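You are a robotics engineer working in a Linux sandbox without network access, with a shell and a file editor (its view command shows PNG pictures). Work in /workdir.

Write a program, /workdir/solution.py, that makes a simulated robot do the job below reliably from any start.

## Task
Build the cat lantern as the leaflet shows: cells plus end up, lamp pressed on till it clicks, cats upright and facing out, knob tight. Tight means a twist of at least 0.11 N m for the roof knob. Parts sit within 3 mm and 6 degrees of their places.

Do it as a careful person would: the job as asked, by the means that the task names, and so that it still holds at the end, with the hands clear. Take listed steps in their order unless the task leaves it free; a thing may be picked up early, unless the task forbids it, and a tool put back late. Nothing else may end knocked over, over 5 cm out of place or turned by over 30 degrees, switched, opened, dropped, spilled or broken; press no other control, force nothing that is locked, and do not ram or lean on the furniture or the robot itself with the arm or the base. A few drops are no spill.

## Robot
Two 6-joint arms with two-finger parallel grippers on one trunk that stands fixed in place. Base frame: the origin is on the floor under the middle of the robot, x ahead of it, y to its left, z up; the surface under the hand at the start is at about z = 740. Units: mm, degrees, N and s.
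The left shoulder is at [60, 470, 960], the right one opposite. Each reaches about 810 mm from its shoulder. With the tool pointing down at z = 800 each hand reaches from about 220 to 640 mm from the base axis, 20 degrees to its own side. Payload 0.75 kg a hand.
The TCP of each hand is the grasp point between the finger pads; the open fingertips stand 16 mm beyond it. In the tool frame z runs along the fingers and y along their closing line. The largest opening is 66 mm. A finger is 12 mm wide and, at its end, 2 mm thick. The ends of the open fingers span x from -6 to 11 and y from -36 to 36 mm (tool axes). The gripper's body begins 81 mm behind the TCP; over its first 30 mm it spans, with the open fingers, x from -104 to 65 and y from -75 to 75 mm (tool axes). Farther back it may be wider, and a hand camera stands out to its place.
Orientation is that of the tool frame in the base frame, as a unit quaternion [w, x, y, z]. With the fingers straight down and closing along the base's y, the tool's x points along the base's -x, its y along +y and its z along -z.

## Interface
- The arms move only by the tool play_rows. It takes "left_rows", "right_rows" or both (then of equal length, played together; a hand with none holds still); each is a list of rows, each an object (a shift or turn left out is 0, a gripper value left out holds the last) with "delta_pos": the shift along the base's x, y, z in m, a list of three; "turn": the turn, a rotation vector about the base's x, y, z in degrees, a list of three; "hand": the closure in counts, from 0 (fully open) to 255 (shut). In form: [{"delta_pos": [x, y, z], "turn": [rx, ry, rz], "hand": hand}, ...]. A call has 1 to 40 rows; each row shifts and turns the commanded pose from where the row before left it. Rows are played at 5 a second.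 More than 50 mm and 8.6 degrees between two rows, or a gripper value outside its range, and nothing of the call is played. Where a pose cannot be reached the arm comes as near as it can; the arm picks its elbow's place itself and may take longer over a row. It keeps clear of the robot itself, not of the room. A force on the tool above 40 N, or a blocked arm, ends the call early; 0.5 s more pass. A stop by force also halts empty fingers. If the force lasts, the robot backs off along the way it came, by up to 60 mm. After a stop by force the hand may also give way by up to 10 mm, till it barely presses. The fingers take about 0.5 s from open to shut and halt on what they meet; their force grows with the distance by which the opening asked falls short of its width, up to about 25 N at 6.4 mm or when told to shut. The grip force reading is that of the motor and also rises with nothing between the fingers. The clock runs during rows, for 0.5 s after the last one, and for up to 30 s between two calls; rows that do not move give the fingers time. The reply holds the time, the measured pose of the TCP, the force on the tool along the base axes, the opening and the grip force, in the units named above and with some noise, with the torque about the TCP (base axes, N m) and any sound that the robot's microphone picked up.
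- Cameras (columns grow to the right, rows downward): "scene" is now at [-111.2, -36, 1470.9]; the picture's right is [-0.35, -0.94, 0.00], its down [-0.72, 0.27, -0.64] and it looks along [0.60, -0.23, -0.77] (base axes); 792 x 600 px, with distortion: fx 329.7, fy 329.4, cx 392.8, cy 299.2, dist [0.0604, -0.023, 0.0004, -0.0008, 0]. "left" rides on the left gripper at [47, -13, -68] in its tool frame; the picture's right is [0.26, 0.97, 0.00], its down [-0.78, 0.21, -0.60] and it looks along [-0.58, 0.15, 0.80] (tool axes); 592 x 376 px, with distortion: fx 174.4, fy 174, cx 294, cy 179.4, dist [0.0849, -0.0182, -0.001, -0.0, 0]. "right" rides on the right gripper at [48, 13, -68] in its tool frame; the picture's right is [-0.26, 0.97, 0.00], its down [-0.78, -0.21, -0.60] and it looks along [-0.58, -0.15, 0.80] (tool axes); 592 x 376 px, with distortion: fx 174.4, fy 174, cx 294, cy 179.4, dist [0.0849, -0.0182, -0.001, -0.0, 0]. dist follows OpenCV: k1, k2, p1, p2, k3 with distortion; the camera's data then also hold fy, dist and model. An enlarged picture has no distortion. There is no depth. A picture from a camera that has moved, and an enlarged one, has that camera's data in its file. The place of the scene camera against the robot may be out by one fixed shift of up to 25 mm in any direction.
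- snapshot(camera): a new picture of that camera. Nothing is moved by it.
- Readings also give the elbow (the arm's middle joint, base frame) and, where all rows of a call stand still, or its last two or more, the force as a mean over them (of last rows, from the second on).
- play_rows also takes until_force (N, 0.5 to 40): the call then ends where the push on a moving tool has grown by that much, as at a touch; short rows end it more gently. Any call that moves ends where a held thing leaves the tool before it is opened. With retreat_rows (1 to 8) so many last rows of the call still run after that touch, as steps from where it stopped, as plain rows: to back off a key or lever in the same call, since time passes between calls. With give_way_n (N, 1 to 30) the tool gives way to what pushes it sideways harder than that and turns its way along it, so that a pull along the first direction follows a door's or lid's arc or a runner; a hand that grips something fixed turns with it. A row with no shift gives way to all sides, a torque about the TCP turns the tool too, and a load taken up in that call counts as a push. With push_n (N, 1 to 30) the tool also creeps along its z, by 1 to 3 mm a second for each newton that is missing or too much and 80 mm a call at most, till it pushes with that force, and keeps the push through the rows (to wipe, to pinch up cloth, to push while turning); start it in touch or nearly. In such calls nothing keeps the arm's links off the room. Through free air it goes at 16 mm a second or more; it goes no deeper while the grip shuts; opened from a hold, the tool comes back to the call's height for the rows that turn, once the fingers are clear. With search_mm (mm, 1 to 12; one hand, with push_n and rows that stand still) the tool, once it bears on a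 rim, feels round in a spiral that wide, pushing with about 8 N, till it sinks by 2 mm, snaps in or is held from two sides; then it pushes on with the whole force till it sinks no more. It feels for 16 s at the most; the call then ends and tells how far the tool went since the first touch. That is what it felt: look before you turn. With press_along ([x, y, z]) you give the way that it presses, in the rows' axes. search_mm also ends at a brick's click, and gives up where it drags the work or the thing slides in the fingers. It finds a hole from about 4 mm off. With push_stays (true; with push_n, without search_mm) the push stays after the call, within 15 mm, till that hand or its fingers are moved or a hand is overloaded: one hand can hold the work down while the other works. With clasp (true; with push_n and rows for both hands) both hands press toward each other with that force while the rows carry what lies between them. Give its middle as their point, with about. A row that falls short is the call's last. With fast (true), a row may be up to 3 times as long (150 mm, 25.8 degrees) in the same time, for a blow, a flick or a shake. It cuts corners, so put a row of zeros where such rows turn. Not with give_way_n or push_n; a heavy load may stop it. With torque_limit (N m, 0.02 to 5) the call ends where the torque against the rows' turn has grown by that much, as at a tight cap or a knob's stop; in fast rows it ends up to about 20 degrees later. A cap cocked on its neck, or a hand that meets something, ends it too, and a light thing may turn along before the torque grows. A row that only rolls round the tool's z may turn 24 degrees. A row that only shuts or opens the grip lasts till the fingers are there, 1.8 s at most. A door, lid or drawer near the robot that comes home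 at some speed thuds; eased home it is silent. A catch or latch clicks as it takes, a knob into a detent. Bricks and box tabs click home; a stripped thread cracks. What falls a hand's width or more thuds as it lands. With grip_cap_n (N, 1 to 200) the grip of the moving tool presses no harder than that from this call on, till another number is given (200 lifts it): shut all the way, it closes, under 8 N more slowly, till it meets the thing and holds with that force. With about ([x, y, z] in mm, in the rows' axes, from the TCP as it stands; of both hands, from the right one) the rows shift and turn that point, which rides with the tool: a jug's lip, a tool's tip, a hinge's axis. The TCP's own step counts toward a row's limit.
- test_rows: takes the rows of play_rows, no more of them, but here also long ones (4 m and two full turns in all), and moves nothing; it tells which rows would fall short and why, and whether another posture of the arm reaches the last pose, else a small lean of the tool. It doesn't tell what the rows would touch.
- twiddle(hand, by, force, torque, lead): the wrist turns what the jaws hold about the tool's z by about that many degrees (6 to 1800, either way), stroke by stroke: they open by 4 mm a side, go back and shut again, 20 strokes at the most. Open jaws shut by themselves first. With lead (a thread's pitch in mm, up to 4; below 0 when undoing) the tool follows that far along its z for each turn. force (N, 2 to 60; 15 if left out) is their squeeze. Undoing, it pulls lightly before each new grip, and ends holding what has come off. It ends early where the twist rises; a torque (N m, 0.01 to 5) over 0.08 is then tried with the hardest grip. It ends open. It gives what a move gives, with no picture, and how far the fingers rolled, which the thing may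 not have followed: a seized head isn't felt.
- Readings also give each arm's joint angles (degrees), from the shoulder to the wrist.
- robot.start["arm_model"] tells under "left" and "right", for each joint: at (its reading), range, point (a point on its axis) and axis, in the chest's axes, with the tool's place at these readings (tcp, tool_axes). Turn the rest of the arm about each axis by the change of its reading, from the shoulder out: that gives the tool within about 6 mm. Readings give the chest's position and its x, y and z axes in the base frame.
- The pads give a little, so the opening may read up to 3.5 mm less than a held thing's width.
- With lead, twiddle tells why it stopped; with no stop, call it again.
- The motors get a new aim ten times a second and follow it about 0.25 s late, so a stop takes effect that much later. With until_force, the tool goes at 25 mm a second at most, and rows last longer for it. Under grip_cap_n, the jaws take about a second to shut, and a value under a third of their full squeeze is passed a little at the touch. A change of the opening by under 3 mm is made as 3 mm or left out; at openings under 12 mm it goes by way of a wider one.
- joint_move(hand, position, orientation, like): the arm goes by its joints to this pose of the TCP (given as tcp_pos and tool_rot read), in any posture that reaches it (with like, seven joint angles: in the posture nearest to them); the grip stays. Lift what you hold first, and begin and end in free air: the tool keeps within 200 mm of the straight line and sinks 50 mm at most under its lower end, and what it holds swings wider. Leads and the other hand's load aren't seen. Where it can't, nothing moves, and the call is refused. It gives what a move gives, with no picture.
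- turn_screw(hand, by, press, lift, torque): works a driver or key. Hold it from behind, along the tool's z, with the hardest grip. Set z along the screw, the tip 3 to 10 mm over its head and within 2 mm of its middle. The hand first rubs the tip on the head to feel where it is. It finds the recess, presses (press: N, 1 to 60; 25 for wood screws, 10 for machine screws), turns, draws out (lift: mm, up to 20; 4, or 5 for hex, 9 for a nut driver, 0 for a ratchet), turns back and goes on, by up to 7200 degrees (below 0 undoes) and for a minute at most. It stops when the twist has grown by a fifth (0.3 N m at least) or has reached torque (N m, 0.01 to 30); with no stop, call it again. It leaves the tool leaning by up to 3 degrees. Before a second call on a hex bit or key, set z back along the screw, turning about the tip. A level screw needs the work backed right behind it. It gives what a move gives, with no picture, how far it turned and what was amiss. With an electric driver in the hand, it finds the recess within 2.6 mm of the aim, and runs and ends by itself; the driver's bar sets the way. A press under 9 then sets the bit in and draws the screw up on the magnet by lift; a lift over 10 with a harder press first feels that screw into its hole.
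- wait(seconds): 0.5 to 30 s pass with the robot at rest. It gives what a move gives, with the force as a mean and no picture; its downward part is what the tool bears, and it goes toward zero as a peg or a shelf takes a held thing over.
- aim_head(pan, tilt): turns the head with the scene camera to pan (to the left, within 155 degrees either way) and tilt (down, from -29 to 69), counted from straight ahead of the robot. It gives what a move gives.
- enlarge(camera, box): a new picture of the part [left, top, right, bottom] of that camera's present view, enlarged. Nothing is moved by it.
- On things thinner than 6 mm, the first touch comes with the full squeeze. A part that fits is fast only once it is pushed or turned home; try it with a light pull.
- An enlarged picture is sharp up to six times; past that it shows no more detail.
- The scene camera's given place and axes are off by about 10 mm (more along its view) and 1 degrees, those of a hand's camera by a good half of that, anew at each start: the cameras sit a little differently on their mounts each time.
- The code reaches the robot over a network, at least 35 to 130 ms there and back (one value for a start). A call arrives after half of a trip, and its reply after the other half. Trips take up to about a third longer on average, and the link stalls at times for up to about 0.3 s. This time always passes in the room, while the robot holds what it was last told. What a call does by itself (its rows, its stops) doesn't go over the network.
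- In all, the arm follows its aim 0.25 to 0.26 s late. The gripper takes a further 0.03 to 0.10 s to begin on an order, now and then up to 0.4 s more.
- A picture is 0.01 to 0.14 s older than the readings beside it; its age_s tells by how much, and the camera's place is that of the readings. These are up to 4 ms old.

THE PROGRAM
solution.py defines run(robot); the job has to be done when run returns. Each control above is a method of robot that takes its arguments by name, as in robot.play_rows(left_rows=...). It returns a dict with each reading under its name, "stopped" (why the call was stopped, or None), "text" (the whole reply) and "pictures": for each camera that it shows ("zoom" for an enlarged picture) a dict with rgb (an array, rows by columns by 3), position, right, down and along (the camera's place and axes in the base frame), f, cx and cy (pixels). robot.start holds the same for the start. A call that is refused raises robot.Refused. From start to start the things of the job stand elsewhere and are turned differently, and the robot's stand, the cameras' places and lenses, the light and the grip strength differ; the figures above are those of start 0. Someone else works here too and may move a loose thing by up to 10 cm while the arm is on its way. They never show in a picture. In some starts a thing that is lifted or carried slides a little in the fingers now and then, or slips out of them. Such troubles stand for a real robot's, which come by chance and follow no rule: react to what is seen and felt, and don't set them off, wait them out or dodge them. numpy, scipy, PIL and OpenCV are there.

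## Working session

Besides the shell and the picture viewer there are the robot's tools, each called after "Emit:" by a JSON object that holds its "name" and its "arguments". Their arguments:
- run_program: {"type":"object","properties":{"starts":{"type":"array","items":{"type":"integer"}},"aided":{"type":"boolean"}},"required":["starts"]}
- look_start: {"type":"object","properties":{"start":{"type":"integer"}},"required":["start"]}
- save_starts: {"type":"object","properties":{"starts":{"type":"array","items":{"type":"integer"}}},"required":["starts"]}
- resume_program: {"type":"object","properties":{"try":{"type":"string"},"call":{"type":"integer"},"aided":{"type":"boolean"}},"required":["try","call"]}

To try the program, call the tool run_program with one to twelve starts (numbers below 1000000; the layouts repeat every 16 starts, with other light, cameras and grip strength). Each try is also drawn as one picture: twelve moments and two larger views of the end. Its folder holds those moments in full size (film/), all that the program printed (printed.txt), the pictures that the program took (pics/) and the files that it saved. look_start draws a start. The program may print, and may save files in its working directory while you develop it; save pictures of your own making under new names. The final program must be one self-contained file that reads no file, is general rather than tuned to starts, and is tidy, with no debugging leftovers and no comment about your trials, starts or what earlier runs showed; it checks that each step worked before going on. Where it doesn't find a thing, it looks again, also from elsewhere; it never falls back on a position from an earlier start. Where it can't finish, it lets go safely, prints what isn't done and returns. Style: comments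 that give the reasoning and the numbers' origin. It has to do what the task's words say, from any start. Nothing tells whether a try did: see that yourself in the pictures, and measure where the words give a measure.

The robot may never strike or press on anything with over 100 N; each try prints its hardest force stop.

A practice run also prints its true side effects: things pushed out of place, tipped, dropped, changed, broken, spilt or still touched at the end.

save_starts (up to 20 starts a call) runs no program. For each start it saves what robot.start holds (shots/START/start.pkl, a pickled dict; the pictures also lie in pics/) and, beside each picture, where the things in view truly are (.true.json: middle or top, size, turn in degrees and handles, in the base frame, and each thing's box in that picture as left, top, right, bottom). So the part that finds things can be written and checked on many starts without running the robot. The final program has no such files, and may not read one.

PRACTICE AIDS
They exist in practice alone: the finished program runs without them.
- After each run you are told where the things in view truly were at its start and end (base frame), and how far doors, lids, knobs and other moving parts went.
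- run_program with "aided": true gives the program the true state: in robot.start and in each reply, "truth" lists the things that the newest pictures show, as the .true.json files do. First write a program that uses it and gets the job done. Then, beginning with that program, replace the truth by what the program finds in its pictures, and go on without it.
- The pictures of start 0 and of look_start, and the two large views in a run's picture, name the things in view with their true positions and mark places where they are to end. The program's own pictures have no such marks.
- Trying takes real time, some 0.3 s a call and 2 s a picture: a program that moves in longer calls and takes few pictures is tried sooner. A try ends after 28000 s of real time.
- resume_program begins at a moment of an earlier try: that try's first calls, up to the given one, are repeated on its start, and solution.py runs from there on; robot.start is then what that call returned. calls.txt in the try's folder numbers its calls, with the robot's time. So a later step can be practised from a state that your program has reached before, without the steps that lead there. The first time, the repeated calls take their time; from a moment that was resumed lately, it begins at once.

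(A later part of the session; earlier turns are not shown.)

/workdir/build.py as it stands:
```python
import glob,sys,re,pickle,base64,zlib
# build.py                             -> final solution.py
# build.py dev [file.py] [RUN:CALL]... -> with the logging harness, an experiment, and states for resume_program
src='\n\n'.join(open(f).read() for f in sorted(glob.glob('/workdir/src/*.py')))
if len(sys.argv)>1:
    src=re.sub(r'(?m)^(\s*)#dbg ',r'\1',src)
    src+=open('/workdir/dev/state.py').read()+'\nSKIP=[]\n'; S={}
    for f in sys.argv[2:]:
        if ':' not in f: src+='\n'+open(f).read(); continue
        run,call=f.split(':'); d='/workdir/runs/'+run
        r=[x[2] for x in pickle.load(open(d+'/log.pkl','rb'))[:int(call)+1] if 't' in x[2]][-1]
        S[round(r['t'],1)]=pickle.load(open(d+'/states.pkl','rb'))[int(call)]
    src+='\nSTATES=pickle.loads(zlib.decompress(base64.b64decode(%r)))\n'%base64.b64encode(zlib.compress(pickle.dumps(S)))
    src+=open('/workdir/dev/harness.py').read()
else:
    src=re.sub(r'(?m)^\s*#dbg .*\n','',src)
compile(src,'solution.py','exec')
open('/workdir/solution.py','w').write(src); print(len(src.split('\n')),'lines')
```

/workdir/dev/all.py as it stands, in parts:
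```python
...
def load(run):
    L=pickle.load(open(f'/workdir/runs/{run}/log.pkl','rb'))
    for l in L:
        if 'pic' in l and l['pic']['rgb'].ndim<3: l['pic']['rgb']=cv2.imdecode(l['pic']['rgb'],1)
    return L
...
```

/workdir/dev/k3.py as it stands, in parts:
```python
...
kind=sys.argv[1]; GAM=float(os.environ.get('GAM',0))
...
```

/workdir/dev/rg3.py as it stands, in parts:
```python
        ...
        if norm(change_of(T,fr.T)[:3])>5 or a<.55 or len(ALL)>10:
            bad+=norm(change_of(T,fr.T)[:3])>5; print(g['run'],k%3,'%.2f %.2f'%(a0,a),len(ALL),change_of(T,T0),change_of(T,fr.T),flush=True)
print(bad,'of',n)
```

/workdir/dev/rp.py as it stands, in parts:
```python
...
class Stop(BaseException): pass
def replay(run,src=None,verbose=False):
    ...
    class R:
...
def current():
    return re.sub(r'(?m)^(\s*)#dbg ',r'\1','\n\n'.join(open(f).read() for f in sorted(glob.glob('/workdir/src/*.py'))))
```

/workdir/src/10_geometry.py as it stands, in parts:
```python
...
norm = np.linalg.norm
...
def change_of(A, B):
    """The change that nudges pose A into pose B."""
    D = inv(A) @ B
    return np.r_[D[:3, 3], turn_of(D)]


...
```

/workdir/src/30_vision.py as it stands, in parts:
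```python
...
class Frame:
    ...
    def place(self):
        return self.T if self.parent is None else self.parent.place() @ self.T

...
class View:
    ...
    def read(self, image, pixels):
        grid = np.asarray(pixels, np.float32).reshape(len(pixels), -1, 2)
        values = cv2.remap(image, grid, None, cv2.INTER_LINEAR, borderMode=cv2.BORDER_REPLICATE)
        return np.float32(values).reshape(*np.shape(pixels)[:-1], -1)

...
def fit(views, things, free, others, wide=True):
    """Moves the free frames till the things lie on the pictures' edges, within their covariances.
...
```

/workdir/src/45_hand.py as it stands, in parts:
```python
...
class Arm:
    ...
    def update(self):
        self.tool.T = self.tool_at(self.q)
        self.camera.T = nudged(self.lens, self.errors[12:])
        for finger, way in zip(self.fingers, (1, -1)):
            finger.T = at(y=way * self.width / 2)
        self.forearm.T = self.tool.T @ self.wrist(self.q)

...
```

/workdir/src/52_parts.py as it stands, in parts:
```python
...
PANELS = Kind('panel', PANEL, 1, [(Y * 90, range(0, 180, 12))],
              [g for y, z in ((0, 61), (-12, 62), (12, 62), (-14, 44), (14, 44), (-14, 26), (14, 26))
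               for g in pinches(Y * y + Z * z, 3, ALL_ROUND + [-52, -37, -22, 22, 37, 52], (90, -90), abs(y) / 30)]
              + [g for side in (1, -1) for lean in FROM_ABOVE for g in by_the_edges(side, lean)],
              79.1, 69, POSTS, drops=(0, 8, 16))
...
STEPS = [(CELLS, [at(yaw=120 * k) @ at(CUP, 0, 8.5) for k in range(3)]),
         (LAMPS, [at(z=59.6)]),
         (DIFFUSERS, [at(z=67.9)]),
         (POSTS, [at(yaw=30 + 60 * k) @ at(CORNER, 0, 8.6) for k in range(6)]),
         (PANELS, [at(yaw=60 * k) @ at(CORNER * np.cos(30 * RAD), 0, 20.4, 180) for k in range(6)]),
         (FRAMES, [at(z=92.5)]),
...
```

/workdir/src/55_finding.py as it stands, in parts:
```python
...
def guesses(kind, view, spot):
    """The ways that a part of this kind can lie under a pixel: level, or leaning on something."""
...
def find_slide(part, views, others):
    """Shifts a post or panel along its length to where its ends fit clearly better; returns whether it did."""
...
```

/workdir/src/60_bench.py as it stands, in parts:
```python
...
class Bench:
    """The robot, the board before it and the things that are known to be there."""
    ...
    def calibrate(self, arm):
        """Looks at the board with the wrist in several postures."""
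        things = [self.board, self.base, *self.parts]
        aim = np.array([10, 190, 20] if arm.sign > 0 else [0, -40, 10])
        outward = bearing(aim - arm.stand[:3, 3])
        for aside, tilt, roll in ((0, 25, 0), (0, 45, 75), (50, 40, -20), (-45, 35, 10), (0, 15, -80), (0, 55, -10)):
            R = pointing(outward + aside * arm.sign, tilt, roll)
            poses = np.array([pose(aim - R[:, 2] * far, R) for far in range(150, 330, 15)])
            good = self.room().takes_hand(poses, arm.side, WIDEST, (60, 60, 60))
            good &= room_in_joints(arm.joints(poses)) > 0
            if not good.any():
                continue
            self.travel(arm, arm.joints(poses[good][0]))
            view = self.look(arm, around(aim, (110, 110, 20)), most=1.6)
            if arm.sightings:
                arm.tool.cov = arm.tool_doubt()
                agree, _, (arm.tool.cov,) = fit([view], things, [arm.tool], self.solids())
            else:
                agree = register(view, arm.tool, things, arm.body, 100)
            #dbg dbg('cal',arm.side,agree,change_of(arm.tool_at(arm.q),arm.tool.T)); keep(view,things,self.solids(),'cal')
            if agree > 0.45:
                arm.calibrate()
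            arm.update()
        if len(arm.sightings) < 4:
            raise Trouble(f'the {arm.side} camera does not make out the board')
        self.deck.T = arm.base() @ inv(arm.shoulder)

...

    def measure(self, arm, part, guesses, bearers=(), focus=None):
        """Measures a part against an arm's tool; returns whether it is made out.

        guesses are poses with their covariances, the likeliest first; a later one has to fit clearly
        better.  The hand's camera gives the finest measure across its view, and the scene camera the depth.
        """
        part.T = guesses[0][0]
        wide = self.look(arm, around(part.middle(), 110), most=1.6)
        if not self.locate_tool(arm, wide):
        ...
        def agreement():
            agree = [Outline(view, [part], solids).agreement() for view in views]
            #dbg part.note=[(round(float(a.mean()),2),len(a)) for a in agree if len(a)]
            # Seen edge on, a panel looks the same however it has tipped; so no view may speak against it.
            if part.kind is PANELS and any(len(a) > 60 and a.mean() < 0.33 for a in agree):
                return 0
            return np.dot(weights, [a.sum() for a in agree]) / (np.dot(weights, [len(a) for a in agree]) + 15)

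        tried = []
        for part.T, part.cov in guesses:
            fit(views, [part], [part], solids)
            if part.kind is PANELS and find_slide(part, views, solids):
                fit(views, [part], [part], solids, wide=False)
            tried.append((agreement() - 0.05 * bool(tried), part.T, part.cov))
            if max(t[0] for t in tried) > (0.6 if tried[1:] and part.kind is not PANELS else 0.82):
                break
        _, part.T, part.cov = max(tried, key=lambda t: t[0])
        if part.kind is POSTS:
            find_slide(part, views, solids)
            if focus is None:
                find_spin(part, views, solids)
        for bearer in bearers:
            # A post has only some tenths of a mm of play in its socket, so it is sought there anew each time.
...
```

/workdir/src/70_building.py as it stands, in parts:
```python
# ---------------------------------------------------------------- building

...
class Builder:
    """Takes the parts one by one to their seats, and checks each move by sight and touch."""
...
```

View /workdir/pics/a.png

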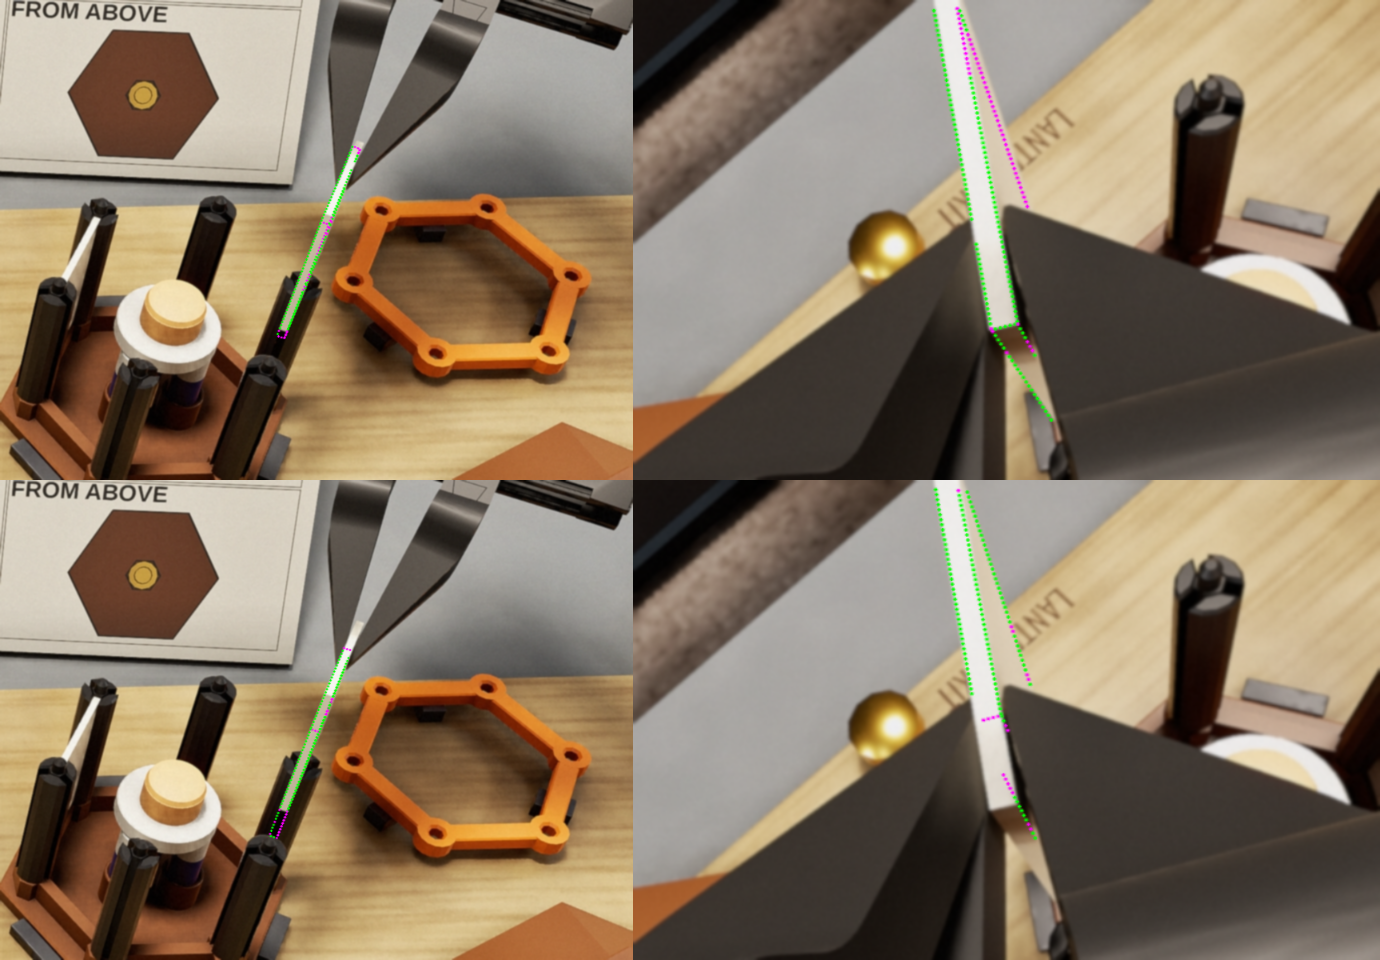

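```bash
cd /workdir && python - <<'E'
def sub(f,a,b):
    s=open(f).read(); assert s.count(a)==1,(f,a[:50],s.count(a)); open(f,'w').write(s.replace(a,b))
sub('src/60_bench.py','''            fit(views, [part], [part], solids)
            if part.kind is PANELS and find_slide(part, views, solids):
                fit(views, [part], [part], solids, wide=False)
            tried.append((agreement() - 0.05 * bool(tried), part.T, part.cov))
''','''            fit(views, [part], [part, eye], solids)
            if part.kind is PANELS and find_slide(part, views, solids):
                fit(views, [part], [part, eye], solids, wide=False)
            tried.append((agreement() - 0.05 * bool(tried), part.T, part.cov))
            eye.T = self.eye.T
''')
E
cd dev; cat > t7.py <<'E'
# old and new Bench.measure side by side on a recorded run
from rp import *
import textwrap
for run in sys.argv[1:]:
    G=replay(run); R=G['R']; B=G['Bench']; old=B.measure; change_of=G['change_of']
    cur=current(); src=textwrap.dedent(cur[cur.index('    def measure(self'):cur.index('# ---------------------------------------------------------------- building')]).replace('def measure(','def measure2(')
    exec(src,G); new=G['measure2']; D=[]; last={}
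    def dbg(*a):
        if a[0]=='  measure': last['t']=a[3]; last['note']=a[2]
    G['dbg']=dbg
    import builtins; G['print']=lambda *a:None
    def measure(s,arm,part,guesses,bearers=(),focus=None):
        objs=[s.eye,s.deck,s.leaflet,*s.parts,*s.arms,*(a.tool for a in s.arms),*(a.camera for a in s.arms)]
        snap=[{k:(list(v) if isinstance(v,list) else v) for k,v in o.__dict__.items()} for o in objs]; n,k=R.n,R.k
        so=sys.stdout; sys.stdout=open(os.devnull,'w')
        try:
            t=time.time(); r2=new(s,arm,part,guesses,bearers,focus); a=dict(seen=r2,T=part.T,P=part.place(),B=[b.T for b in bearers],t=last['t'],note=last['note'],dt=time.time()-t)
        except AssertionError: a=None
        finally: sys.stdout=so
        for o,d in zip(objs,snap): o.__dict__.update(d)
        for x in s.arms: x.update()
        R.n,R.k=n,k
        t=time.time(); r=old(s,arm,part,guesses,bearers,focus)
        D.append(dict(run=run,n=R.n,kind=part.kind.name,held=part.parent is not None,g=guesses[0][0],new=a,old=dict(seen=r,T=part.T,P=part.place(),B=[b.T for b in bearers],t=last['t'],note=last['note'],dt=time.time()-t)))
        return r
    B.measure=measure
    try: G['run'](R)
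    except (Stop,AssertionError) as e: print('stop',repr(e))
    pickle.dump(D,open('/workdir/keep/cmp_%s.pkl'%run,'wb')); print(run,len(D),R.n,flush=True)
E
(python t7.py 026_start167 026_start160 026_start165 > /tmp/c1.txt 2>&1 &); (python t7.py 026_start170 026_start164 026_start166 > /tmp/c2.txt 2>&1 &) ; sleep 570; cat /tmp/c1.txt /tmp/c2.txt
```

```text
Traceback (most recent call last):
  File "/workdir/dev/t7.py", line 7, in <module>
    exec(src,G); new=G['measure2']; D=[]; last={}
    ~~~~^^^^^^^
  File "<string>", line 1
    def measure2(self, arm, part, guesses, bearers=(), focus=None):
IndentationError: unexpected indent
Traceback (most recent call last):
  File "/workdir/dev/t7.py", line 7, in <module>
    exec(src,G); new=G['measure2']; D=[]; last={}
    ~~~~^^^^^^^
  File "<string>", line 1
    def measure2(self, arm, part, guesses, bearers=(), focus=None):
IndentationError: unexpected indent
```

```bash
cd /workdir/dev; sed -i 's/---- building/---- choosing grips/' t7.py; (python t7.py 026_start167 026_start160 026_start165 > /tmp/c1.txt 2>&1 &); (python t7.py 026_start170 026_start164 026_start166 > /tmp/c2.txt 2>&1 &) ; sleep 30; cat /tmp/c1.txt /tmp/c2.txt; for i in $(seq 54); do pgrep -f t7.py >/dev/null || break; sleep 10; done; cat /tmp/c1.txt /tmp/c2.txt
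```

```text
(no output)
```

```bash
cd /workdir/dev; for i in $(seq 56); do [ $(cat /tmp/c1.txt /tmp/c2.txt | wc -l) -ge 4 ] && break; sleep 10; done; cat /tmp/c1.txt /tmp/c2.txt
```

```text
(no output)
```

```bash
ps aux | grep t7 | head; free -m; ls -la /workdir/keep/cmp_* 
```

```text
agent    10130  0.0  0.0   4320  2632 ?        S    20:50   0:00 grep t7
               total        used        free      shared  buff/cache   available
Mem:            3984         817        2838          13         625        3167
Swap:              0           0           0ls: cannot access '/workdir/keep/cmp_*': No such file or directory
```

```bash
cd /workdir/dev; for i in $(seq 56); do [ $(cat /tmp/c1.txt /tmp/c2.txt | wc -l) -ge 2 ] && break; sleep 10; done; cat /tmp/c1.txt /tmp/c2.txt
```

```text
026_start167 139 1033
026_start170 128 995
```

```bash
cd /workdir/dev; cat > t8.py <<'E'
from all import *
import pickle,glob
np.set_printoptions(precision=1,suppress=True,linewidth=220)
D=sum((pickle.load(open(f,'rb')) for f in sorted(glob.glob('/workdir/keep/cmp_*.pkl'))),[])
KI={k.name:k for k,_ in STEPS}
def ag(n): return sum(a*b for a,b in n)/max(1,sum(b for a,b in n))
S={}
for d in D:
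    o,n=d['old'],d['new']
    if n is None: print('none',d['run'],d['n']); continue
    pts=KI[d['kind']].points[::9]
    c=change_of(o['P'],n['P'])
    if KI[d['kind']].folds==24: c[5]=0
    S.setdefault((d['kind'],d['held']),[]).append([ag(o['note']),ag(n['note']),norm(c[:3]),norm(c[3:]),len(o['t']),len(n['t']),o['dt'],n['dt']])
    if norm(c[:3])>1.2 or norm(c[3:])>2 or o['seen']!=n['seen']: print(d['run'][-3:],d['n'],d['kind'],d['held'],'%.2f %.2f'%(ag(o['note']),ag(n['note'])),o['seen'],n['seen'],change_of(d['g'],o['T']),change_of(d['g'],n['T']))
np.set_printoptions(precision=2)
for k,v in S.items(): print(k,len(v),np.mean(v,0))
E
python t8.py
```

```text
167 512 panel True 0.87 0.87 True True [-0.3  7.9 -5.5 -5.6 -0.2  1. ] [ 0.5  0.1  0.4 -0.2 -0.2  0.1]
167 517 panel True 0.79 0.83 True True [ 0.3  0.2 -0.5  0.1 -0.3  0.1] [ 0.4 -1.8  0.7 -0.4 -0.2  0.1]
167 552 panel True 0.82 0.80 True True [ 0.   0.2  0.1  0.  -0.   0.1] [ 0.1 -0.8  0.7 -0.3 -0.   0.1]
167 587 panel True 0.89 0.82 True True [-0.1 -4.5  3.9  6.5  0.6 -1.4] [-0.1  0.1  0.7  0.2  0.1 -0.1]
167 607 panel False 0.98 0.97 True True [ 0.1  0.3 -2.3 -1.1  0.1 -0.1] [ 0.4  0.2 -0.3 -0.7 -0.1 -0.1]
167 704 panel True 0.87 0.97 True True [-0.1 -0.3  1.  -0.3  0.2 -0.4] [ 0.  -0.4 -0.2 -0.3 -0.3 -0.2]
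170 364 post True 0.63 0.68 True True [ 0.1 -0.7  1.4 -0.6 -0.1 -0.2] [-0.  -0.   0.2  0.2  0.   0.1]
170 369 post True 0.63 0.56 True True [ 0.1  0.3 -1.3  0.4 -0.   0.1] [0.  0.2 0.3 0.5 0.  0.1]
170 743 panel True 0.89 0.90 True True [ 0.1  0.3  1.7 -0.8  0.3 -0.2] [-0.  -0.2  0.3 -0.4  0.  -0.1]
170 754 panel True 0.92 0.92 True True [ 0.1  0.4  0.5 -0.   0.  -0.2] [-0.1 -0.1 -0.8  0.4 -0.2 -0. ]
('cell', False) 15 [0.84 0.85 0.07 0.05 1.8  1.8  1.25 1.26]
('cell', True) 22 [0.86 0.86 0.12 0.13 1.5  1.45 1.79 1.95]
('lamp', False) 8 [0.83 0.83 0.05 0.08 1.62 1.38 1.73 1.63]
('lamp', True) 6 [0.83 0.82 0.02 0.06 2.   1.67 1.55 1.68]
('diffuser', False) 6 [0.8  0.8  0.04 0.03 1.5  1.33 1.27 1.26]
('diffuser', True) 6 [0.85 0.84 0.03 0.05 1.67 1.5  2.5  2.61]
('post', False) 24 [0.66 0.65 0.11 0.09 2.   2.   7.3  7.42]
('post', True) 36 [0.62 0.62 0.18 0.11 2.42 2.42 8.09 7.91]
('panel', False) 32 [0.92 0.92 0.19 0.12 1.22 1.22 3.28 3.18]
('panel', True) 60 [0.88 0.89 0.63 0.35 1.78 1.65 7.79 7.63]
('top frame', False) 6 [0.81 0.81 0.03 0.02 2.   2.   2.19 2.17]
('top frame', True) 6 [0.77 0.76 0.11 0.08 2.   2.   5.7  5.67]
('roof', False) 5 [0.83 0.84 0.02 0.02 1.2  1.   1.38 1.33]
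('roof', True) 6 [0.78 0.77 0.07 0.03 2.   2.   3.23 3.6 ]
('knob', False) 23 [0.93 0.93 0.11 0.22 1.61 1.   1.69 1.68]
('knob', True) 6 [0.77 0.76 0.05 0.1  2.17 2.   2.63 2.94]
```

```bash
pkill -f t7.py; cd /workdir; cat > dev/x6.py <<'E'
# experiment: now and then the first check of a seated part is made to fail, to exercise the second look
import random as _random
_cs, _sits, _F = Builder.check_seated, sits, [False]
def _check(self, arm, part, seat, height):
    _F[0] = _random.Random(str(arm.q)).random() < 0.2
    return _cs(self, arm, part, seat, height)
def sits(part, seat):
    f, _F[0] = _F[0], False
    if f: dbg('FORCED')
    return _sits(part, seat) and not f
Builder.check_seated = _check
E
python build.py dev dev/x6.py; cp -r src old/src_027; cd dev; timeout 200 python p3.py 5; ls ../runs | tail -3; df -h /workdir | tail -1
```

```text
2631 lines
5 57s {'pass': 1, 'strokes': [(168, 15), (320, 0), (320, 0)], 'wring': (0, array([41., 20., 88.,  0., 72., -9.]), array([-0.1,  0. , -0. ,  0. , -0. , 11.9]))} sim 790 []
026_start169
026_start170
026_start171
/dev/vda        252G   23G   59G  29% /
```

Emit:
{"name": "run_program", "arguments": {"starts": [172,173,174,175,176,177,178,179,180,181,184,187]}}

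```text
start 172: the program ran to its end; ended at 1747 s after 1117 calls; force stops 0; side effects: none; picture: runs/027_start172/film.png
truly, at the start (base frame, mm): alkaline cell middle [458.0, 335.0, 779.0], turned 9.0 degrees; alkaline cell middle [397.0, 253.0, 779.0], turned -172.0 degrees; alkaline cell middle [330.0, -71.0, 779.0], turned 84.0 degrees; lamp diffuser middle [414.0, -146.0, 763.0], turned 18.0 degrees; corner post middle [432.0, 142.0, 801.0], turned -90.0 degrees; corner post middle [432.0, 92.0, 801.0], turned -90.0 degrees; corner post middle [487.0, 142.0, 801.0], turned -90.0 degrees; corner post middle [487.0, 92.0, 801.0], turned -90.0 degrees; corner post middle [542.0, 142.0, 801.0], turned -90.0 degrees; corner post middle [542.0, 92.0, 801.0], turned -90.0 degrees; cat panel middle [433.0, 295.0, 789.0], turned -90.0 degrees; cat panel middle [433.0, 215.0, 789.0], turned -90.0 degrees; cat panel middle [488.0, 295.0, 789.0], turned -90.0 degrees; cat panel middle [488.0, 215.0, 789.0], turned -90.0 degrees; cat panel middle [543.0, 295.0, 789.0], turned -90.0 degrees; cat panel middle [543.0, 215.0, 789.0], turned -90.0 degrees
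truly, at the end (base frame, mm): alkaline cell middle [455.0, -31.0, 787.0], turned 106.0 degrees; alkaline cell middle [432.0, -17.0, 787.0], turned -164.0 degrees; lamp diffuser middle [439.0, -30.0, 831.0], turned 18.0 degrees; corner post middle [394.0, -1.0, 808.0], turned -92.0 degrees; corner post middle [438.0, -84.0, 808.0], turned -92.0 degrees; corner post middle [441.0, 24.0, 808.0], turned -152.0 degrees; corner post middle [485.0, -58.0, 808.0], turned -32.0 degrees; corner post middle [392.0, -55.0, 808.0], turned -152.0 degrees; cat panel middle [486.0, -31.0, 809.0], turned 88.0 degrees; cat panel middle [465.0, 10.0, 809.0], turned 148.0 degrees; cat panel middle [462.0, -71.0, 809.0], turned 28.0 degrees; cat panel middle [393.0, -28.0, 809.0], turned -92.0 degrees; cat panel middle [418.0, 12.0, 809.0], turned -152.0 degrees; cat panel middle [415.0, -70.0, 809.0], turned -33.0 degrees; top frame middle [440.0, -30.0, 850.0], turned -92.0 degrees; lantern roof middle [440.0, -30.0, 875.0], turned -94.0 degrees
The lantern is built.
1747.1 #1117 END real 4263 cpu 321

start 173: the program ran to its end; ended at 1713 s after 1021 calls; force stops 0; side effects: none; picture: runs/027_start173/film.png
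truly, at the start (base frame, mm): alkaline cell middle [349.0, 249.0, 765.0], turned -132.0 degrees; alkaline cell middle [573.0, 132.0, 779.0], turned -9.0 degrees; alkaline cell middle [374.0, 58.0, 779.0], turned 103.0 degrees; lamp diffuser middle [328.0, -186.0, 763.0], turned 93.0 degrees; corner post middle [432.0, 42.0, 801.0], turned -90.0 degrees; corner post middle [432.0, -8.0, 801.0], turned -90.0 degrees; corner post middle [487.0, 42.0, 801.0], turned -90.0 degrees; corner post middle [487.0, -8.0, 801.0], turned -90.0 degrees; corner post middle [542.0, 42.0, 801.0], turned -90.0 degrees; corner post middle [542.0, -8.0, 801.0], turned -90.0 degrees; cat panel middle [433.0, 195.0, 789.0], turned -90.0 degrees; cat panel middle [433.0, 115.0, 789.0], turned -90.0 degrees; cat panel middle [488.0, 195.0, 789.0], turned -90.0 degrees; cat panel middle [488.0, 115.0, 789.0], turned -90.0 degrees; cat panel middle [543.0, 195.0, 789.0], turned -90.0 degrees; cat panel middle [543.0, 115.0, 789.0], turned -90.0 degrees
truly, at the end (base frame, mm): alkaline cell middle [455.0, -130.0, 787.0], turned 155.0 degrees; alkaline cell middle [432.0, -116.0, 787.0], turned -27.0 degrees; alkaline cell middle [432.0, -143.0, 787.0], turned 85.0 degrees; corner post middle [486.0, -158.0, 808.0], turned -152.0 degrees; corner post middle [438.0, -184.0, 808.0], turned -92.0 degrees; corner post middle [442.0, -76.0, 808.0], turned -153.0 degrees; corner post middle [394.0, -101.0, 808.0], turned -92.0 degrees; corner post middle [392.0, -155.0, 808.0], turned -152.0 degrees; cat panel middle [465.0, -90.0, 809.0], turned 148.0 degrees; cat panel middle [415.0, -169.0, 809.0], turned -33.0 degrees; cat panel middle [487.0, -132.0, 809.0], turned 87.0 degrees; cat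 panel middle [461.0, -171.0, 809.0], turned 27.0 degrees; cat panel middle [393.0, -128.0, 809.0], turned -93.0 degrees; cat panel middle [417.0, -89.0, 809.0], turned -152.0 degrees; top frame middle [439.0, -130.0, 850.0], turned -92.0 degrees; lantern roof middle [439.0, -130.0, 875.0], turned 26.0 degrees
The lantern is built.
1713.0 #1021 END real 4069 cpu 364

start 174: the program ran to its end; ended at 1713 s after 1082 calls; force stops 0; side effects: none; picture: runs/027_start174/film.png
truly, at the start (base frame, mm): alkaline cell middle [447.0, 215.0, 747.0], turned -178.0 degrees; alkaline cell middle [361.0, 121.0, 779.0], turned -56.0 degrees; alkaline cell middle [362.0, 61.0, 779.0], turned -113.0 degrees; lamp diffuser middle [370.0, -264.0, 763.0], turned -176.0 degrees; corner post middle [482.0, -8.0, 801.0], turned -90.0 degrees; corner post middle [482.0, -58.0, 801.0], turned -90.0 degrees; corner post middle [537.0, -8.0, 801.0], turned -90.0 degrees; corner post middle [537.0, -58.0, 801.0], turned -90.0 degrees; corner post middle [592.0, -8.0, 801.0], turned -90.0 degrees; corner post middle [592.0, -58.0, 801.0], turned -90.0 degrees; cat panel middle [483.0, 145.0, 789.0], turned -90.0 degrees; cat panel middle [483.0, 65.0, 789.0], turned -90.0 degrees; cat panel middle [538.0, 145.0, 789.0], turned -90.0 degrees; cat panel middle [538.0, 65.0, 789.0], turned -90.0 degrees; cat panel middle [593.0, 145.0, 789.0], turned -90.0 degrees; cat panel middle [593.0, 65.0, 789.0], turned -90.0 degrees
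truly, at the end (base frame, mm): alkaline cell middle [505.0, -180.0, 787.0], turned -172.0 degrees; alkaline cell middle [481.0, -193.0, 787.0], turned -71.0 degrees; alkaline cell middle [483.0, -166.0, 787.0], turned -69.0 degrees; lamp diffuser middle [490.0, -179.0, 831.0], turned -178.0 degrees; corner post middle [491.0, -126.0, 808.0], turned -152.0 degrees; corner post middle [488.0, -234.0, 808.0], turned -92.0 degrees; corner post middle [444.0, -151.0, 808.0], turned -92.0 degrees; corner post middle [442.0, -205.0, 808.0], turned -152.0 degrees; corner post middle [535.0, -208.0, 808.0], turned -32.0 degrees; cat panel middle [537.0, -182.0, 809.0], turned 88.0 degrees; cat panel middle [514.0, -140.0, 809.0], turned 148.0 degrees; cat panel middle [443.0, -178.0, 809.0], turned -92.0 degrees; cat panel middle [467.0, -139.0, 809.0], turned -152.0 degrees; cat panel middle [465.0, -220.0, 809.0], turned -32.0 degrees; cat panel middle [511.0, -222.0, 809.0], turned 28.0 degrees; top frame middle [489.0, -180.0, 850.0], turned -92.0 degrees
The lantern is built.
1712.6 #1082 END real 4079 cpu 374

start 175: the program ran to its end; ended at 1721 s after 1112 calls; force stops 0; side effects: none; picture: runs/027_start175/film.png
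truly, at the start (base frame, mm): alkaline cell middle [406.0, 294.0, 779.0], turned -131.0 degrees; alkaline cell middle [362.0, 144.0, 779.0], turned 139.0 degrees; alkaline cell middle [368.0, 61.0, 779.0], turned 152.0 degrees; lamp diffuser middle [423.0, -149.0, 763.0], turned 82.0 degrees; corner post middle [432.0, 142.0, 801.0], turned -90.0 degrees; corner post middle [432.0, 92.0, 801.0], turned -90.0 degrees; corner post middle [487.0, 142.0, 801.0], turned -90.0 degrees; corner post middle [487.0, 92.0, 801.0], turned -90.0 degrees; corner post middle [542.0, 142.0, 801.0], turned -90.0 degrees; corner post middle [542.0, 92.0, 801.0], turned -90.0 degrees; cat panel middle [433.0, 295.0, 789.0], turned -90.0 degrees; cat panel middle [433.0, 215.0, 789.0], turned -90.0 degrees; cat panel middle [488.0, 295.0, 789.0], turned -90.0 degrees; cat panel middle [488.0, 215.0, 789.0], turned -90.0 degrees; cat panel middle [543.0, 295.0, 789.0], turned -90.0 degrees; cat panel middle [543.0, 215.0, 789.0], turned -90.0 degrees
truly, at the end (base frame, mm): alkaline cell middle [432.0, -17.0, 787.0], turned -175.0 degrees; alkaline cell middle [455.0, -30.0, 787.0], turned 33.0 degrees; alkaline cell middle [431.0, -43.0, 787.0], turned 152.0 degrees; lamp diffuser middle [439.0, -30.0, 831.0], turned 83.0 degrees; corner post middle [487.0, -5.0, 808.0], turned -92.0 degrees; corner post middle [486.0, -59.0, 808.0], turned -152.0 degrees; corner post middle [394.0, -1.0, 808.0], turned -92.0 degrees; corner post middle [438.0, -84.0, 808.0], turned -92.0 degrees; corner post middle [441.0, 24.0, 808.0], turned -152.0 degrees; corner post middle [392.0, -56.0, 808.0], turned -152.0 degrees; cat panel middle [486.0, -32.0, 809.0], turned 88.0 degrees; cat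 panel middle [465.0, 9.0, 809.0], turned 147.0 degrees; cat panel middle [461.0, -72.0, 809.0], turned 27.0 degrees; cat panel middle [393.0, -28.0, 809.0], turned -93.0 degrees; cat panel middle [418.0, 11.0, 809.0], turned -153.0 degrees; cat panel middle [414.0, -70.0, 809.0], turned -33.0 degrees
The lantern is built.
1720.9 #1112 END real 4302 cpu 318

start 176: the program ran to its end; ended at 1639 s after 972 calls; force stops 0; side effects: none; picture: runs/027_start176/film.png
truly, at the start (base frame, mm): alkaline cell middle [262.0, 258.0, 779.0], turned -111.0 degrees; alkaline cell middle [338.0, 227.0, 779.0], turned -43.0 degrees; alkaline cell middle [411.0, 197.0, 779.0], turned 79.0 degrees; lamp diffuser middle [298.0, -52.0, 763.0], turned -141.0 degrees; corner post middle [382.0, 92.0, 801.0], turned -90.0 degrees; corner post middle [382.0, 42.0, 801.0], turned -90.0 degrees; corner post middle [437.0, 92.0, 801.0], turned -90.0 degrees; corner post middle [437.0, 42.0, 801.0], turned -90.0 degrees; corner post middle [492.0, 92.0, 801.0], turned -90.0 degrees; corner post middle [492.0, 42.0, 801.0], turned -90.0 degrees; cat panel middle [383.0, 245.0, 789.0], turned -90.0 degrees; cat panel middle [383.0, 165.0, 789.0], turned -90.0 degrees; cat panel middle [438.0, 245.0, 789.0], turned -90.0 degrees; cat panel middle [438.0, 165.0, 789.0], turned -90.0 degrees; cat panel middle [493.0, 245.0, 789.0], turned -90.0 degrees; cat panel middle [493.0, 165.0, 789.0], turned -90.0 degrees
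truly, at the end (base frame, mm): alkaline cell middle [382.0, -93.0, 787.0], turned -139.0 degrees; alkaline cell middle [406.0, -80.0, 787.0], turned -134.0 degrees; alkaline cell middle [383.0, -66.0, 787.0], turned 50.0 degrees; lamp diffuser middle [390.0, -79.0, 831.0], turned -153.0 degrees; corner post middle [436.0, -108.0, 808.0], turned -151.0 degrees; corner post middle [388.0, -134.0, 808.0], turned -92.0 degrees; corner post middle [437.0, -54.0, 808.0], turned -92.0 degrees; corner post middle [344.0, -51.0, 808.0], turned -92.0 degrees; corner post middle [392.0, -26.0, 808.0], turned -152.0 degrees; corner post middle [342.0, -105.0, 808.0], turned -152.0 degrees; cat panel middle [437.0, -81.0, 809.0], turned 88.0 degrees; cat panel middle [368.0, -39.0, 809.0], turned -153.0 degrees; cat panel middle [411.0, -121.0, 809.0], turned 28.0 degrees; cat panel middle [343.0, -78.0, 809.0], turned -93.0 degrees; cat panel middle [414.0, -40.0, 809.0], turned 147.0 degrees; cat panel middle [365.0, -119.0, 809.0], turned -33.0 degrees
The lantern is built.
1638.9 #972 END real 3914 cpu 325

start 177: the program ran to its end; ended at 1806 s after 1132 calls; force stops 0; side effects: none; picture: runs/027_start177/film.png
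truly, at the start (base frame, mm): alkaline cell middle [358.0, 266.0, 747.0], turned 180.0 degrees; alkaline cell middle [434.0, 150.0, 779.0], turned 111.0 degrees; alkaline cell middle [458.0, 84.0, 779.0], turned 178.0 degrees; lamp diffuser middle [449.0, 289.0, 749.0], turned -128.0 degrees; corner post middle [482.0, 42.0, 801.0], turned -90.0 degrees; corner post middle [482.0, -8.0, 801.0], turned -90.0 degrees; corner post middle [537.0, 42.0, 801.0], turned -90.0 degrees; corner post middle [537.0, -8.0, 801.0], turned -90.0 degrees; corner post middle [592.0, 42.0, 801.0], turned -90.0 degrees; corner post middle [592.0, -8.0, 801.0], turned -90.0 degrees; cat panel middle [483.0, 195.0, 789.0], turned -90.0 degrees; cat panel middle [483.0, 115.0, 789.0], turned -90.0 degrees; cat panel middle [538.0, 195.0, 789.0], turned -90.0 degrees; cat panel middle [538.0, 115.0, 789.0], turned -90.0 degrees; cat panel middle [593.0, 195.0, 789.0], turned -90.0 degrees; cat panel middle [593.0, 115.0, 789.0], turned -90.0 degrees
truly, at the end (base frame, mm): alkaline cell middle [481.0, -143.0, 787.0], turned -50.0 degrees; alkaline cell middle [482.0, -116.0, 787.0], turned 156.0 degrees; alkaline cell middle [505.0, -130.0, 787.0], turned 59.0 degrees; lamp diffuser middle [489.0, -130.0, 831.0], turned -125.0 degrees; corner post middle [535.0, -158.0, 808.0], turned -32.0 degrees; corner post middle [537.0, -104.0, 808.0], turned -92.0 degrees; corner post middle [491.0, -76.0, 808.0], turned -152.0 degrees; corner post middle [488.0, -184.0, 808.0], turned -92.0 degrees; corner post middle [443.0, -101.0, 808.0], turned -92.0 degrees; corner post middle [442.0, -155.0, 808.0], turned -151.0 degrees; cat panel middle [536.0, -131.0, 809.0], turned 88.0 degrees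; cat panel middle [514.0, -90.0, 809.0], turned 148.0 degrees; cat panel middle [467.0, -88.0, 809.0], turned -152.0 degrees; cat panel middle [512.0, -171.0, 809.0], turned 28.0 degrees; cat panel middle [465.0, -170.0, 809.0], turned -32.0 degrees; cat panel middle [442.0, -128.0, 809.0], turned -92.0 degrees
The lantern is built.
1806.3 #1132 END real 4162 cpu 399

start 178: the program ran to its end; ended at 1850 s after 1161 calls; force stops 0; side effects: none; picture: runs/027_start178/film.png
truly, at the start (base frame, mm): alkaline cell middle [396.0, 316.0, 747.0], turned 1.0 degrees; alkaline cell middle [441.0, 223.0, 779.0], turned 26.0 degrees; alkaline cell middle [430.0, 144.0, 779.0], turned -179.0 degrees; lamp diffuser middle [434.0, 64.0, 763.0], turned 21.0 degrees; corner post middle [482.0, 92.0, 801.0], turned -90.0 degrees; corner post middle [482.0, 42.0, 801.0], turned -90.0 degrees; corner post middle [537.0, 92.0, 801.0], turned -90.0 degrees; corner post middle [537.0, 42.0, 801.0], turned -90.0 degrees; corner post middle [592.0, 92.0, 801.0], turned -90.0 degrees; corner post middle [592.0, 42.0, 801.0], turned -90.0 degrees; cat panel middle [483.0, 245.0, 789.0], turned -90.0 degrees; cat panel middle [483.0, 165.0, 789.0], turned -90.0 degrees; cat panel middle [538.0, 245.0, 789.0], turned -90.0 degrees; cat panel middle [538.0, 165.0, 789.0], turned -90.0 degrees; cat panel middle [593.0, 245.0, 789.0], turned -90.0 degrees; cat panel middle [593.0, 165.0, 789.0], turned -90.0 degrees
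truly, at the end (base frame, mm): alkaline cell middle [482.0, -93.0, 787.0], turned 54.0 degrees; alkaline cell middle [482.0, -66.0, 787.0], turned 44.0 degrees; alkaline cell middle [505.0, -80.0, 787.0], turned 88.0 degrees; lamp diffuser middle [490.0, -80.0, 831.0], turned 19.0 degrees; corner post middle [491.0, -26.0, 808.0], turned -32.0 degrees; corner post middle [488.0, -134.0, 808.0], turned -92.0 degrees; corner post middle [444.0, -51.0, 808.0], turned -92.0 degrees; corner post middle [535.0, -108.0, 808.0], turned -32.0 degrees; corner post middle [442.0, -105.0, 808.0], turned -152.0 degrees; cat panel middle [514.0, -40.0, 809.0], turned 147.0 degrees; cat panel middle [536.0, -82.0, 809.0], turned 87.0 degrees; cat panel middle [511.0, -121.0, 809.0], turned 28.0 degrees; cat panel middle [443.0, -78.0, 809.0], turned -93.0 degrees; cat panel middle [468.0, -39.0, 809.0], turned -153.0 degrees; cat panel middle [465.0, -119.0, 809.0], turned -33.0 degrees; top frame middle [489.0, -80.0, 850.0], turned -92.0 degrees
The lantern is built.
1850.2 #1161 END real 4138 cpu 339

start 179: the program ran to its end; ended at 1832 s after 1156 calls; force stops 0; side effects: none; picture: runs/027_start179/film.png
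truly, at the start (base frame, mm): alkaline cell middle [278.0, 332.0, 747.0], turned -92.0 degrees; alkaline cell middle [335.0, 314.0, 779.0], turned 32.0 degrees; alkaline cell middle [403.0, 240.0, 779.0], turned -88.0 degrees; lamp diffuser middle [246.0, -121.0, 753.0], turned 85.0 degrees; corner post middle [432.0, 142.0, 801.0], turned -90.0 degrees; corner post middle [432.0, 92.0, 801.0], turned -90.0 degrees; corner post middle [487.0, 142.0, 801.0], turned -90.0 degrees; corner post middle [487.0, 92.0, 801.0], turned -90.0 degrees; corner post middle [542.0, 142.0, 801.0], turned -90.0 degrees; corner post middle [542.0, 92.0, 801.0], turned -90.0 degrees; cat panel middle [433.0, 295.0, 789.0], turned -90.0 degrees; cat panel middle [433.0, 215.0, 789.0], turned -90.0 degrees; cat panel middle [488.0, 295.0, 789.0], turned -90.0 degrees; cat panel middle [488.0, 215.0, 789.0], turned -90.0 degrees; cat panel middle [543.0, 295.0, 789.0], turned -90.0 degrees; cat panel middle [543.0, 215.0, 789.0], turned -90.0 degrees
truly, at the end (base frame, mm): alkaline cell middle [431.0, -43.0, 787.0], turned 111.0 degrees; alkaline cell middle [455.0, -30.0, 787.0], turned -90.0 degrees; alkaline cell middle [432.0, -16.0, 787.0], turned -102.0 degrees; corner post middle [393.0, -1.0, 808.0], turned -93.0 degrees; corner post middle [486.0, -58.0, 808.0], turned -152.0 degrees; corner post middle [441.0, 24.0, 808.0], turned -152.0 degrees; corner post middle [487.0, -4.0, 808.0], turned -92.0 degrees; corner post middle [392.0, -56.0, 808.0], turned -152.0 degrees; corner post middle [438.0, -84.0, 808.0], turned -92.0 degrees; cat panel middle [486.0, -32.0, 809.0], turned 88.0 degrees; cat panel middle [417.0, 11.0, 809.0], turned -152.0 degrees; cat panel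 middle [461.0, -71.0, 809.0], turned 28.0 degrees; cat panel middle [464.0, 10.0, 809.0], turned 148.0 degrees; cat panel middle [415.0, -70.0, 809.0], turned -32.0 degrees; cat panel middle [393.0, -29.0, 809.0], turned -92.0 degrees; top frame middle [440.0, -30.0, 850.0], turned -152.0 degrees
The lantern is built.
1832.4 #1156 END real 4283 cpu 338

start 180: the program ran to its end; ended at 1917 s after 1183 calls; force stops 0; side effects: none; picture: runs/027_start180/film.png
truly, at the start (base frame, mm): alkaline cell middle [430.0, 225.0, 779.0], turned -180.0 degrees; alkaline cell middle [378.0, 110.0, 779.0], turned 32.0 degrees; lamp diffuser middle [389.0, 190.0, 763.0], turned -104.0 degrees; corner post middle [482.0, 92.0, 801.0], turned -90.0 degrees; corner post middle [482.0, 42.0, 801.0], turned -90.0 degrees; corner post middle [537.0, 92.0, 801.0], turned -90.0 degrees; corner post middle [537.0, 42.0, 801.0], turned -90.0 degrees; corner post middle [592.0, 92.0, 801.0], turned -90.0 degrees; corner post middle [592.0, 42.0, 801.0], turned -90.0 degrees; cat panel middle [483.0, 245.0, 789.0], turned -90.0 degrees; cat panel middle [483.0, 165.0, 789.0], turned -90.0 degrees; cat panel middle [538.0, 245.0, 789.0], turned -90.0 degrees; cat panel middle [538.0, 165.0, 789.0], turned -90.0 degrees; cat panel middle [593.0, 245.0, 789.0], turned -90.0 degrees; cat panel middle [593.0, 165.0, 789.0], turned -90.0 degrees; top frame middle [556.0, -250.0, 767.0], turned -90.0 degrees
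truly, at the end (base frame, mm): alkaline cell middle [506.0, -80.0, 787.0], turned 87.0 degrees; lamp diffuser middle [490.0, -80.0, 831.0], turned -88.0 degrees; corner post middle [488.0, -134.0, 808.0], turned -92.0 degrees; corner post middle [536.0, -109.0, 808.0], turned -152.0 degrees; corner post middle [492.0, -26.0, 808.0], turned -152.0 degrees; corner post middle [444.0, -51.0, 808.0], turned -92.0 degrees; corner post middle [443.0, -105.0, 808.0], turned -151.0 degrees; cat panel middle [515.0, -41.0, 809.0], turned 147.0 degrees; cat panel middle [537.0, -82.0, 809.0], turned 87.0 degrees; cat panel middle [512.0, -122.0, 809.0], turned 27.0 degrees; cat panel middle [443.0, -78.0, 809.0], turned -93.0 degrees; cat panel middle [468.0, -39.0, 809.0], turned -153.0 degrees; cat panel middle [465.0, -119.0, 809.0], turned -33.0 degrees; top frame middle [490.0, -80.0, 850.0], turned -152.0 degrees; lantern roof middle [490.0, -80.0, 875.0], turned 26.0 degrees; roof knob middle [490.0, -80.0, 908.0], turned 12.0 degrees
The lantern is built.
1917.3 #1183 END real 4350 cpu 367

start 181: the program ran to its end; ended at 1517 s after 937 calls; force stops 0; side effects: none; picture: runs/027_start181/film.png
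truly, at the start (base frame, mm): alkaline cell middle [247.0, 170.0, 765.0], turned 5.0 degrees; alkaline cell middle [337.0, 119.0, 779.0], turned 29.0 degrees; alkaline cell middle [267.0, -149.0, 779.0], turned -145.0 degrees; lamp diffuser middle [345.0, -324.0, 763.0], turned 51.0 degrees; corner post middle [382.0, -8.0, 801.0], turned -90.0 degrees; corner post middle [382.0, -58.0, 801.0], turned -90.0 degrees; corner post middle [437.0, -8.0, 801.0], turned -90.0 degrees; corner post middle [437.0, -58.0, 801.0], turned -90.0 degrees; corner post middle [492.0, -8.0, 801.0], turned -90.0 degrees; corner post middle [492.0, -58.0, 801.0], turned -90.0 degrees; cat panel middle [383.0, 145.0, 789.0], turned -90.0 degrees; cat panel middle [383.0, 65.0, 789.0], turned -90.0 degrees; cat panel middle [438.0, 145.0, 789.0], turned -90.0 degrees; cat panel middle [438.0, 65.0, 789.0], turned -90.0 degrees; cat panel middle [493.0, 145.0, 789.0], turned -90.0 degrees; cat panel middle [493.0, 65.0, 789.0], turned -90.0 degrees
truly, at the end (base frame, mm): alkaline cell middle [405.0, -180.0, 787.0], turned 95.0 degrees; alkaline cell middle [383.0, -166.0, 787.0], turned 74.0 degrees; corner post middle [436.0, -209.0, 808.0], turned -152.0 degrees; corner post middle [392.0, -126.0, 808.0], turned -152.0 degrees; corner post middle [344.0, -151.0, 808.0], turned -92.0 degrees; corner post middle [342.0, -205.0, 808.0], turned -152.0 degrees; corner post middle [388.0, -234.0, 808.0], turned -92.0 degrees; cat panel middle [365.0, -219.0, 809.0], turned -33.0 degrees; cat panel middle [437.0, -182.0, 809.0], turned 87.0 degrees; cat panel middle [343.0, -178.0, 809.0], turned -93.0 degrees; cat panel middle [415.0, -140.0, 809.0], turned 147.0 degrees; cat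 panel middle [412.0, -221.0, 809.0], turned 27.0 degrees; cat panel middle [368.0, -139.0, 809.0], turned -153.0 degrees; top frame middle [390.0, -180.0, 850.0], turned -92.0 degrees; lantern roof middle [390.0, -179.0, 875.0], turned -93.0 degrees; lamp puck middle [390.0, -180.0, 822.0], turned 17.0 degrees
The lantern is built.
1516.7 #937 END real 3744 cpu 303

start 184: the program ran to its end; ended at 1727 s after 1085 calls; force stops 0; side effects: none; picture: runs/027_start184/film.png
truly, at the start (base frame, mm): alkaline cell middle [399.0, 318.0, 747.0], turned 3.0 degrees; alkaline cell middle [373.0, 234.0, 779.0], turned -49.0 degrees; alkaline cell middle [279.0, -63.0, 747.0], turned -91.0 degrees; lamp diffuser middle [348.0, -275.0, 763.0], turned -78.0 degrees; corner post middle [432.0, 92.0, 801.0], turned -90.0 degrees; corner post middle [432.0, 42.0, 801.0], turned -90.0 degrees; corner post middle [487.0, 92.0, 801.0], turned -90.0 degrees; corner post middle [487.0, 42.0, 801.0], turned -90.0 degrees; corner post middle [542.0, 92.0, 801.0], turned -90.0 degrees; corner post middle [542.0, 42.0, 801.0], turned -90.0 degrees; cat panel middle [433.0, 245.0, 789.0], turned -90.0 degrees; cat panel middle [433.0, 165.0, 789.0], turned -90.0 degrees; cat panel middle [488.0, 245.0, 789.0], turned -90.0 degrees; cat panel middle [488.0, 165.0, 789.0], turned -90.0 degrees; cat panel middle [543.0, 245.0, 789.0], turned -90.0 degrees; cat panel middle [543.0, 165.0, 789.0], turned -90.0 degrees
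truly, at the end (base frame, mm): alkaline cell middle [453.0, -79.0, 787.0], turned 12.0 degrees; alkaline cell middle [430.0, -66.0, 787.0], turned -7.0 degrees; alkaline cell middle [430.0, -93.0, 787.0], turned 4.0 degrees; lamp diffuser middle [437.0, -79.0, 831.0], turned -64.0 degrees; corner post middle [436.0, -133.0, 808.0], turned -92.0 degrees; corner post middle [485.0, -53.0, 808.0], turned -92.0 degrees; corner post middle [392.0, -51.0, 808.0], turned -92.0 degrees; corner post middle [484.0, -107.0, 808.0], turned -152.0 degrees; corner post middle [390.0, -105.0, 808.0], turned -152.0 degrees; corner post middle [439.0, -25.0, 808.0], turned -152.0 degrees; cat panel middle [463.0, -40.0, 809.0], turned 148.0 degrees; cat panel middle [460.0, -121.0, 809.0], turned 28.0 degrees; cat panel middle [484.0, -81.0, 809.0], turned 88.0 degrees; cat panel middle [413.0, -119.0, 809.0], turned -32.0 degrees; cat panel middle [416.0, -38.0, 809.0], turned -152.0 degrees; cat panel middle [391.0, -77.0, 809.0], turned -92.0 degrees
The lantern is built.
1727.1 #1085 END real 4036 cpu 344

start 187: the program ran to its end; ended at 1764 s after 1077 calls; force stops 0; side effects: none; picture: runs/027_start187/film.png
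truly, at the start (base frame, mm): alkaline cell middle [574.0, 190.0, 779.0], turned -7.0 degrees; alkaline cell middle [278.0, 48.0, 747.0], turned -93.0 degrees; lamp diffuser middle [337.0, -38.0, 763.0], turned -153.0 degrees; corner post middle [432.0, 42.0, 801.0], turned -90.0 degrees; corner post middle [432.0, -8.0, 801.0], turned -90.0 degrees; corner post middle [487.0, 42.0, 801.0], turned -90.0 degrees; corner post middle [487.0, -8.0, 801.0], turned -90.0 degrees; corner post middle [542.0, 42.0, 801.0], turned -90.0 degrees; corner post middle [542.0, -8.0, 801.0], turned -90.0 degrees; cat panel middle [433.0, 195.0, 789.0], turned -90.0 degrees; cat panel middle [433.0, 115.0, 789.0], turned -90.0 degrees; cat panel middle [488.0, 195.0, 789.0], turned -90.0 degrees; cat panel middle [488.0, 115.0, 789.0], turned -90.0 degrees; cat panel middle [543.0, 195.0, 789.0], turned -90.0 degrees; cat panel middle [543.0, 115.0, 789.0], turned -90.0 degrees; top frame middle [506.0, -300.0, 767.0], turned -90.0 degrees
truly, at the end (base frame, mm): corner post middle [442.0, -76.0, 808.0], turned -152.0 degrees; corner post middle [486.0, -159.0, 808.0], turned -152.0 degrees; corner post middle [392.0, -155.0, 808.0], turned -152.0 degrees; corner post middle [394.0, -101.0, 808.0], turned -93.0 degrees; corner post middle [438.0, -184.0, 808.0], turned -92.0 degrees; cat panel middle [461.0, -172.0, 809.0], turned 27.0 degrees; cat panel middle [393.0, -128.0, 809.0], turned -92.0 degrees; cat panel middle [417.0, -89.0, 809.0], turned -152.0 degrees; cat panel middle [415.0, -170.0, 809.0], turned -32.0 degrees; top frame middle [440.0, -130.0, 850.0], turned -92.0 degrees; lantern roof middle [439.0, -130.0, 875.0], turned 27.0 degrees; roof knob middle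 [439.0, -130.0, 908.0], turned 135.0 degrees
The lantern is built.
1764.0 #1077 END real 4094 cpu 366
```

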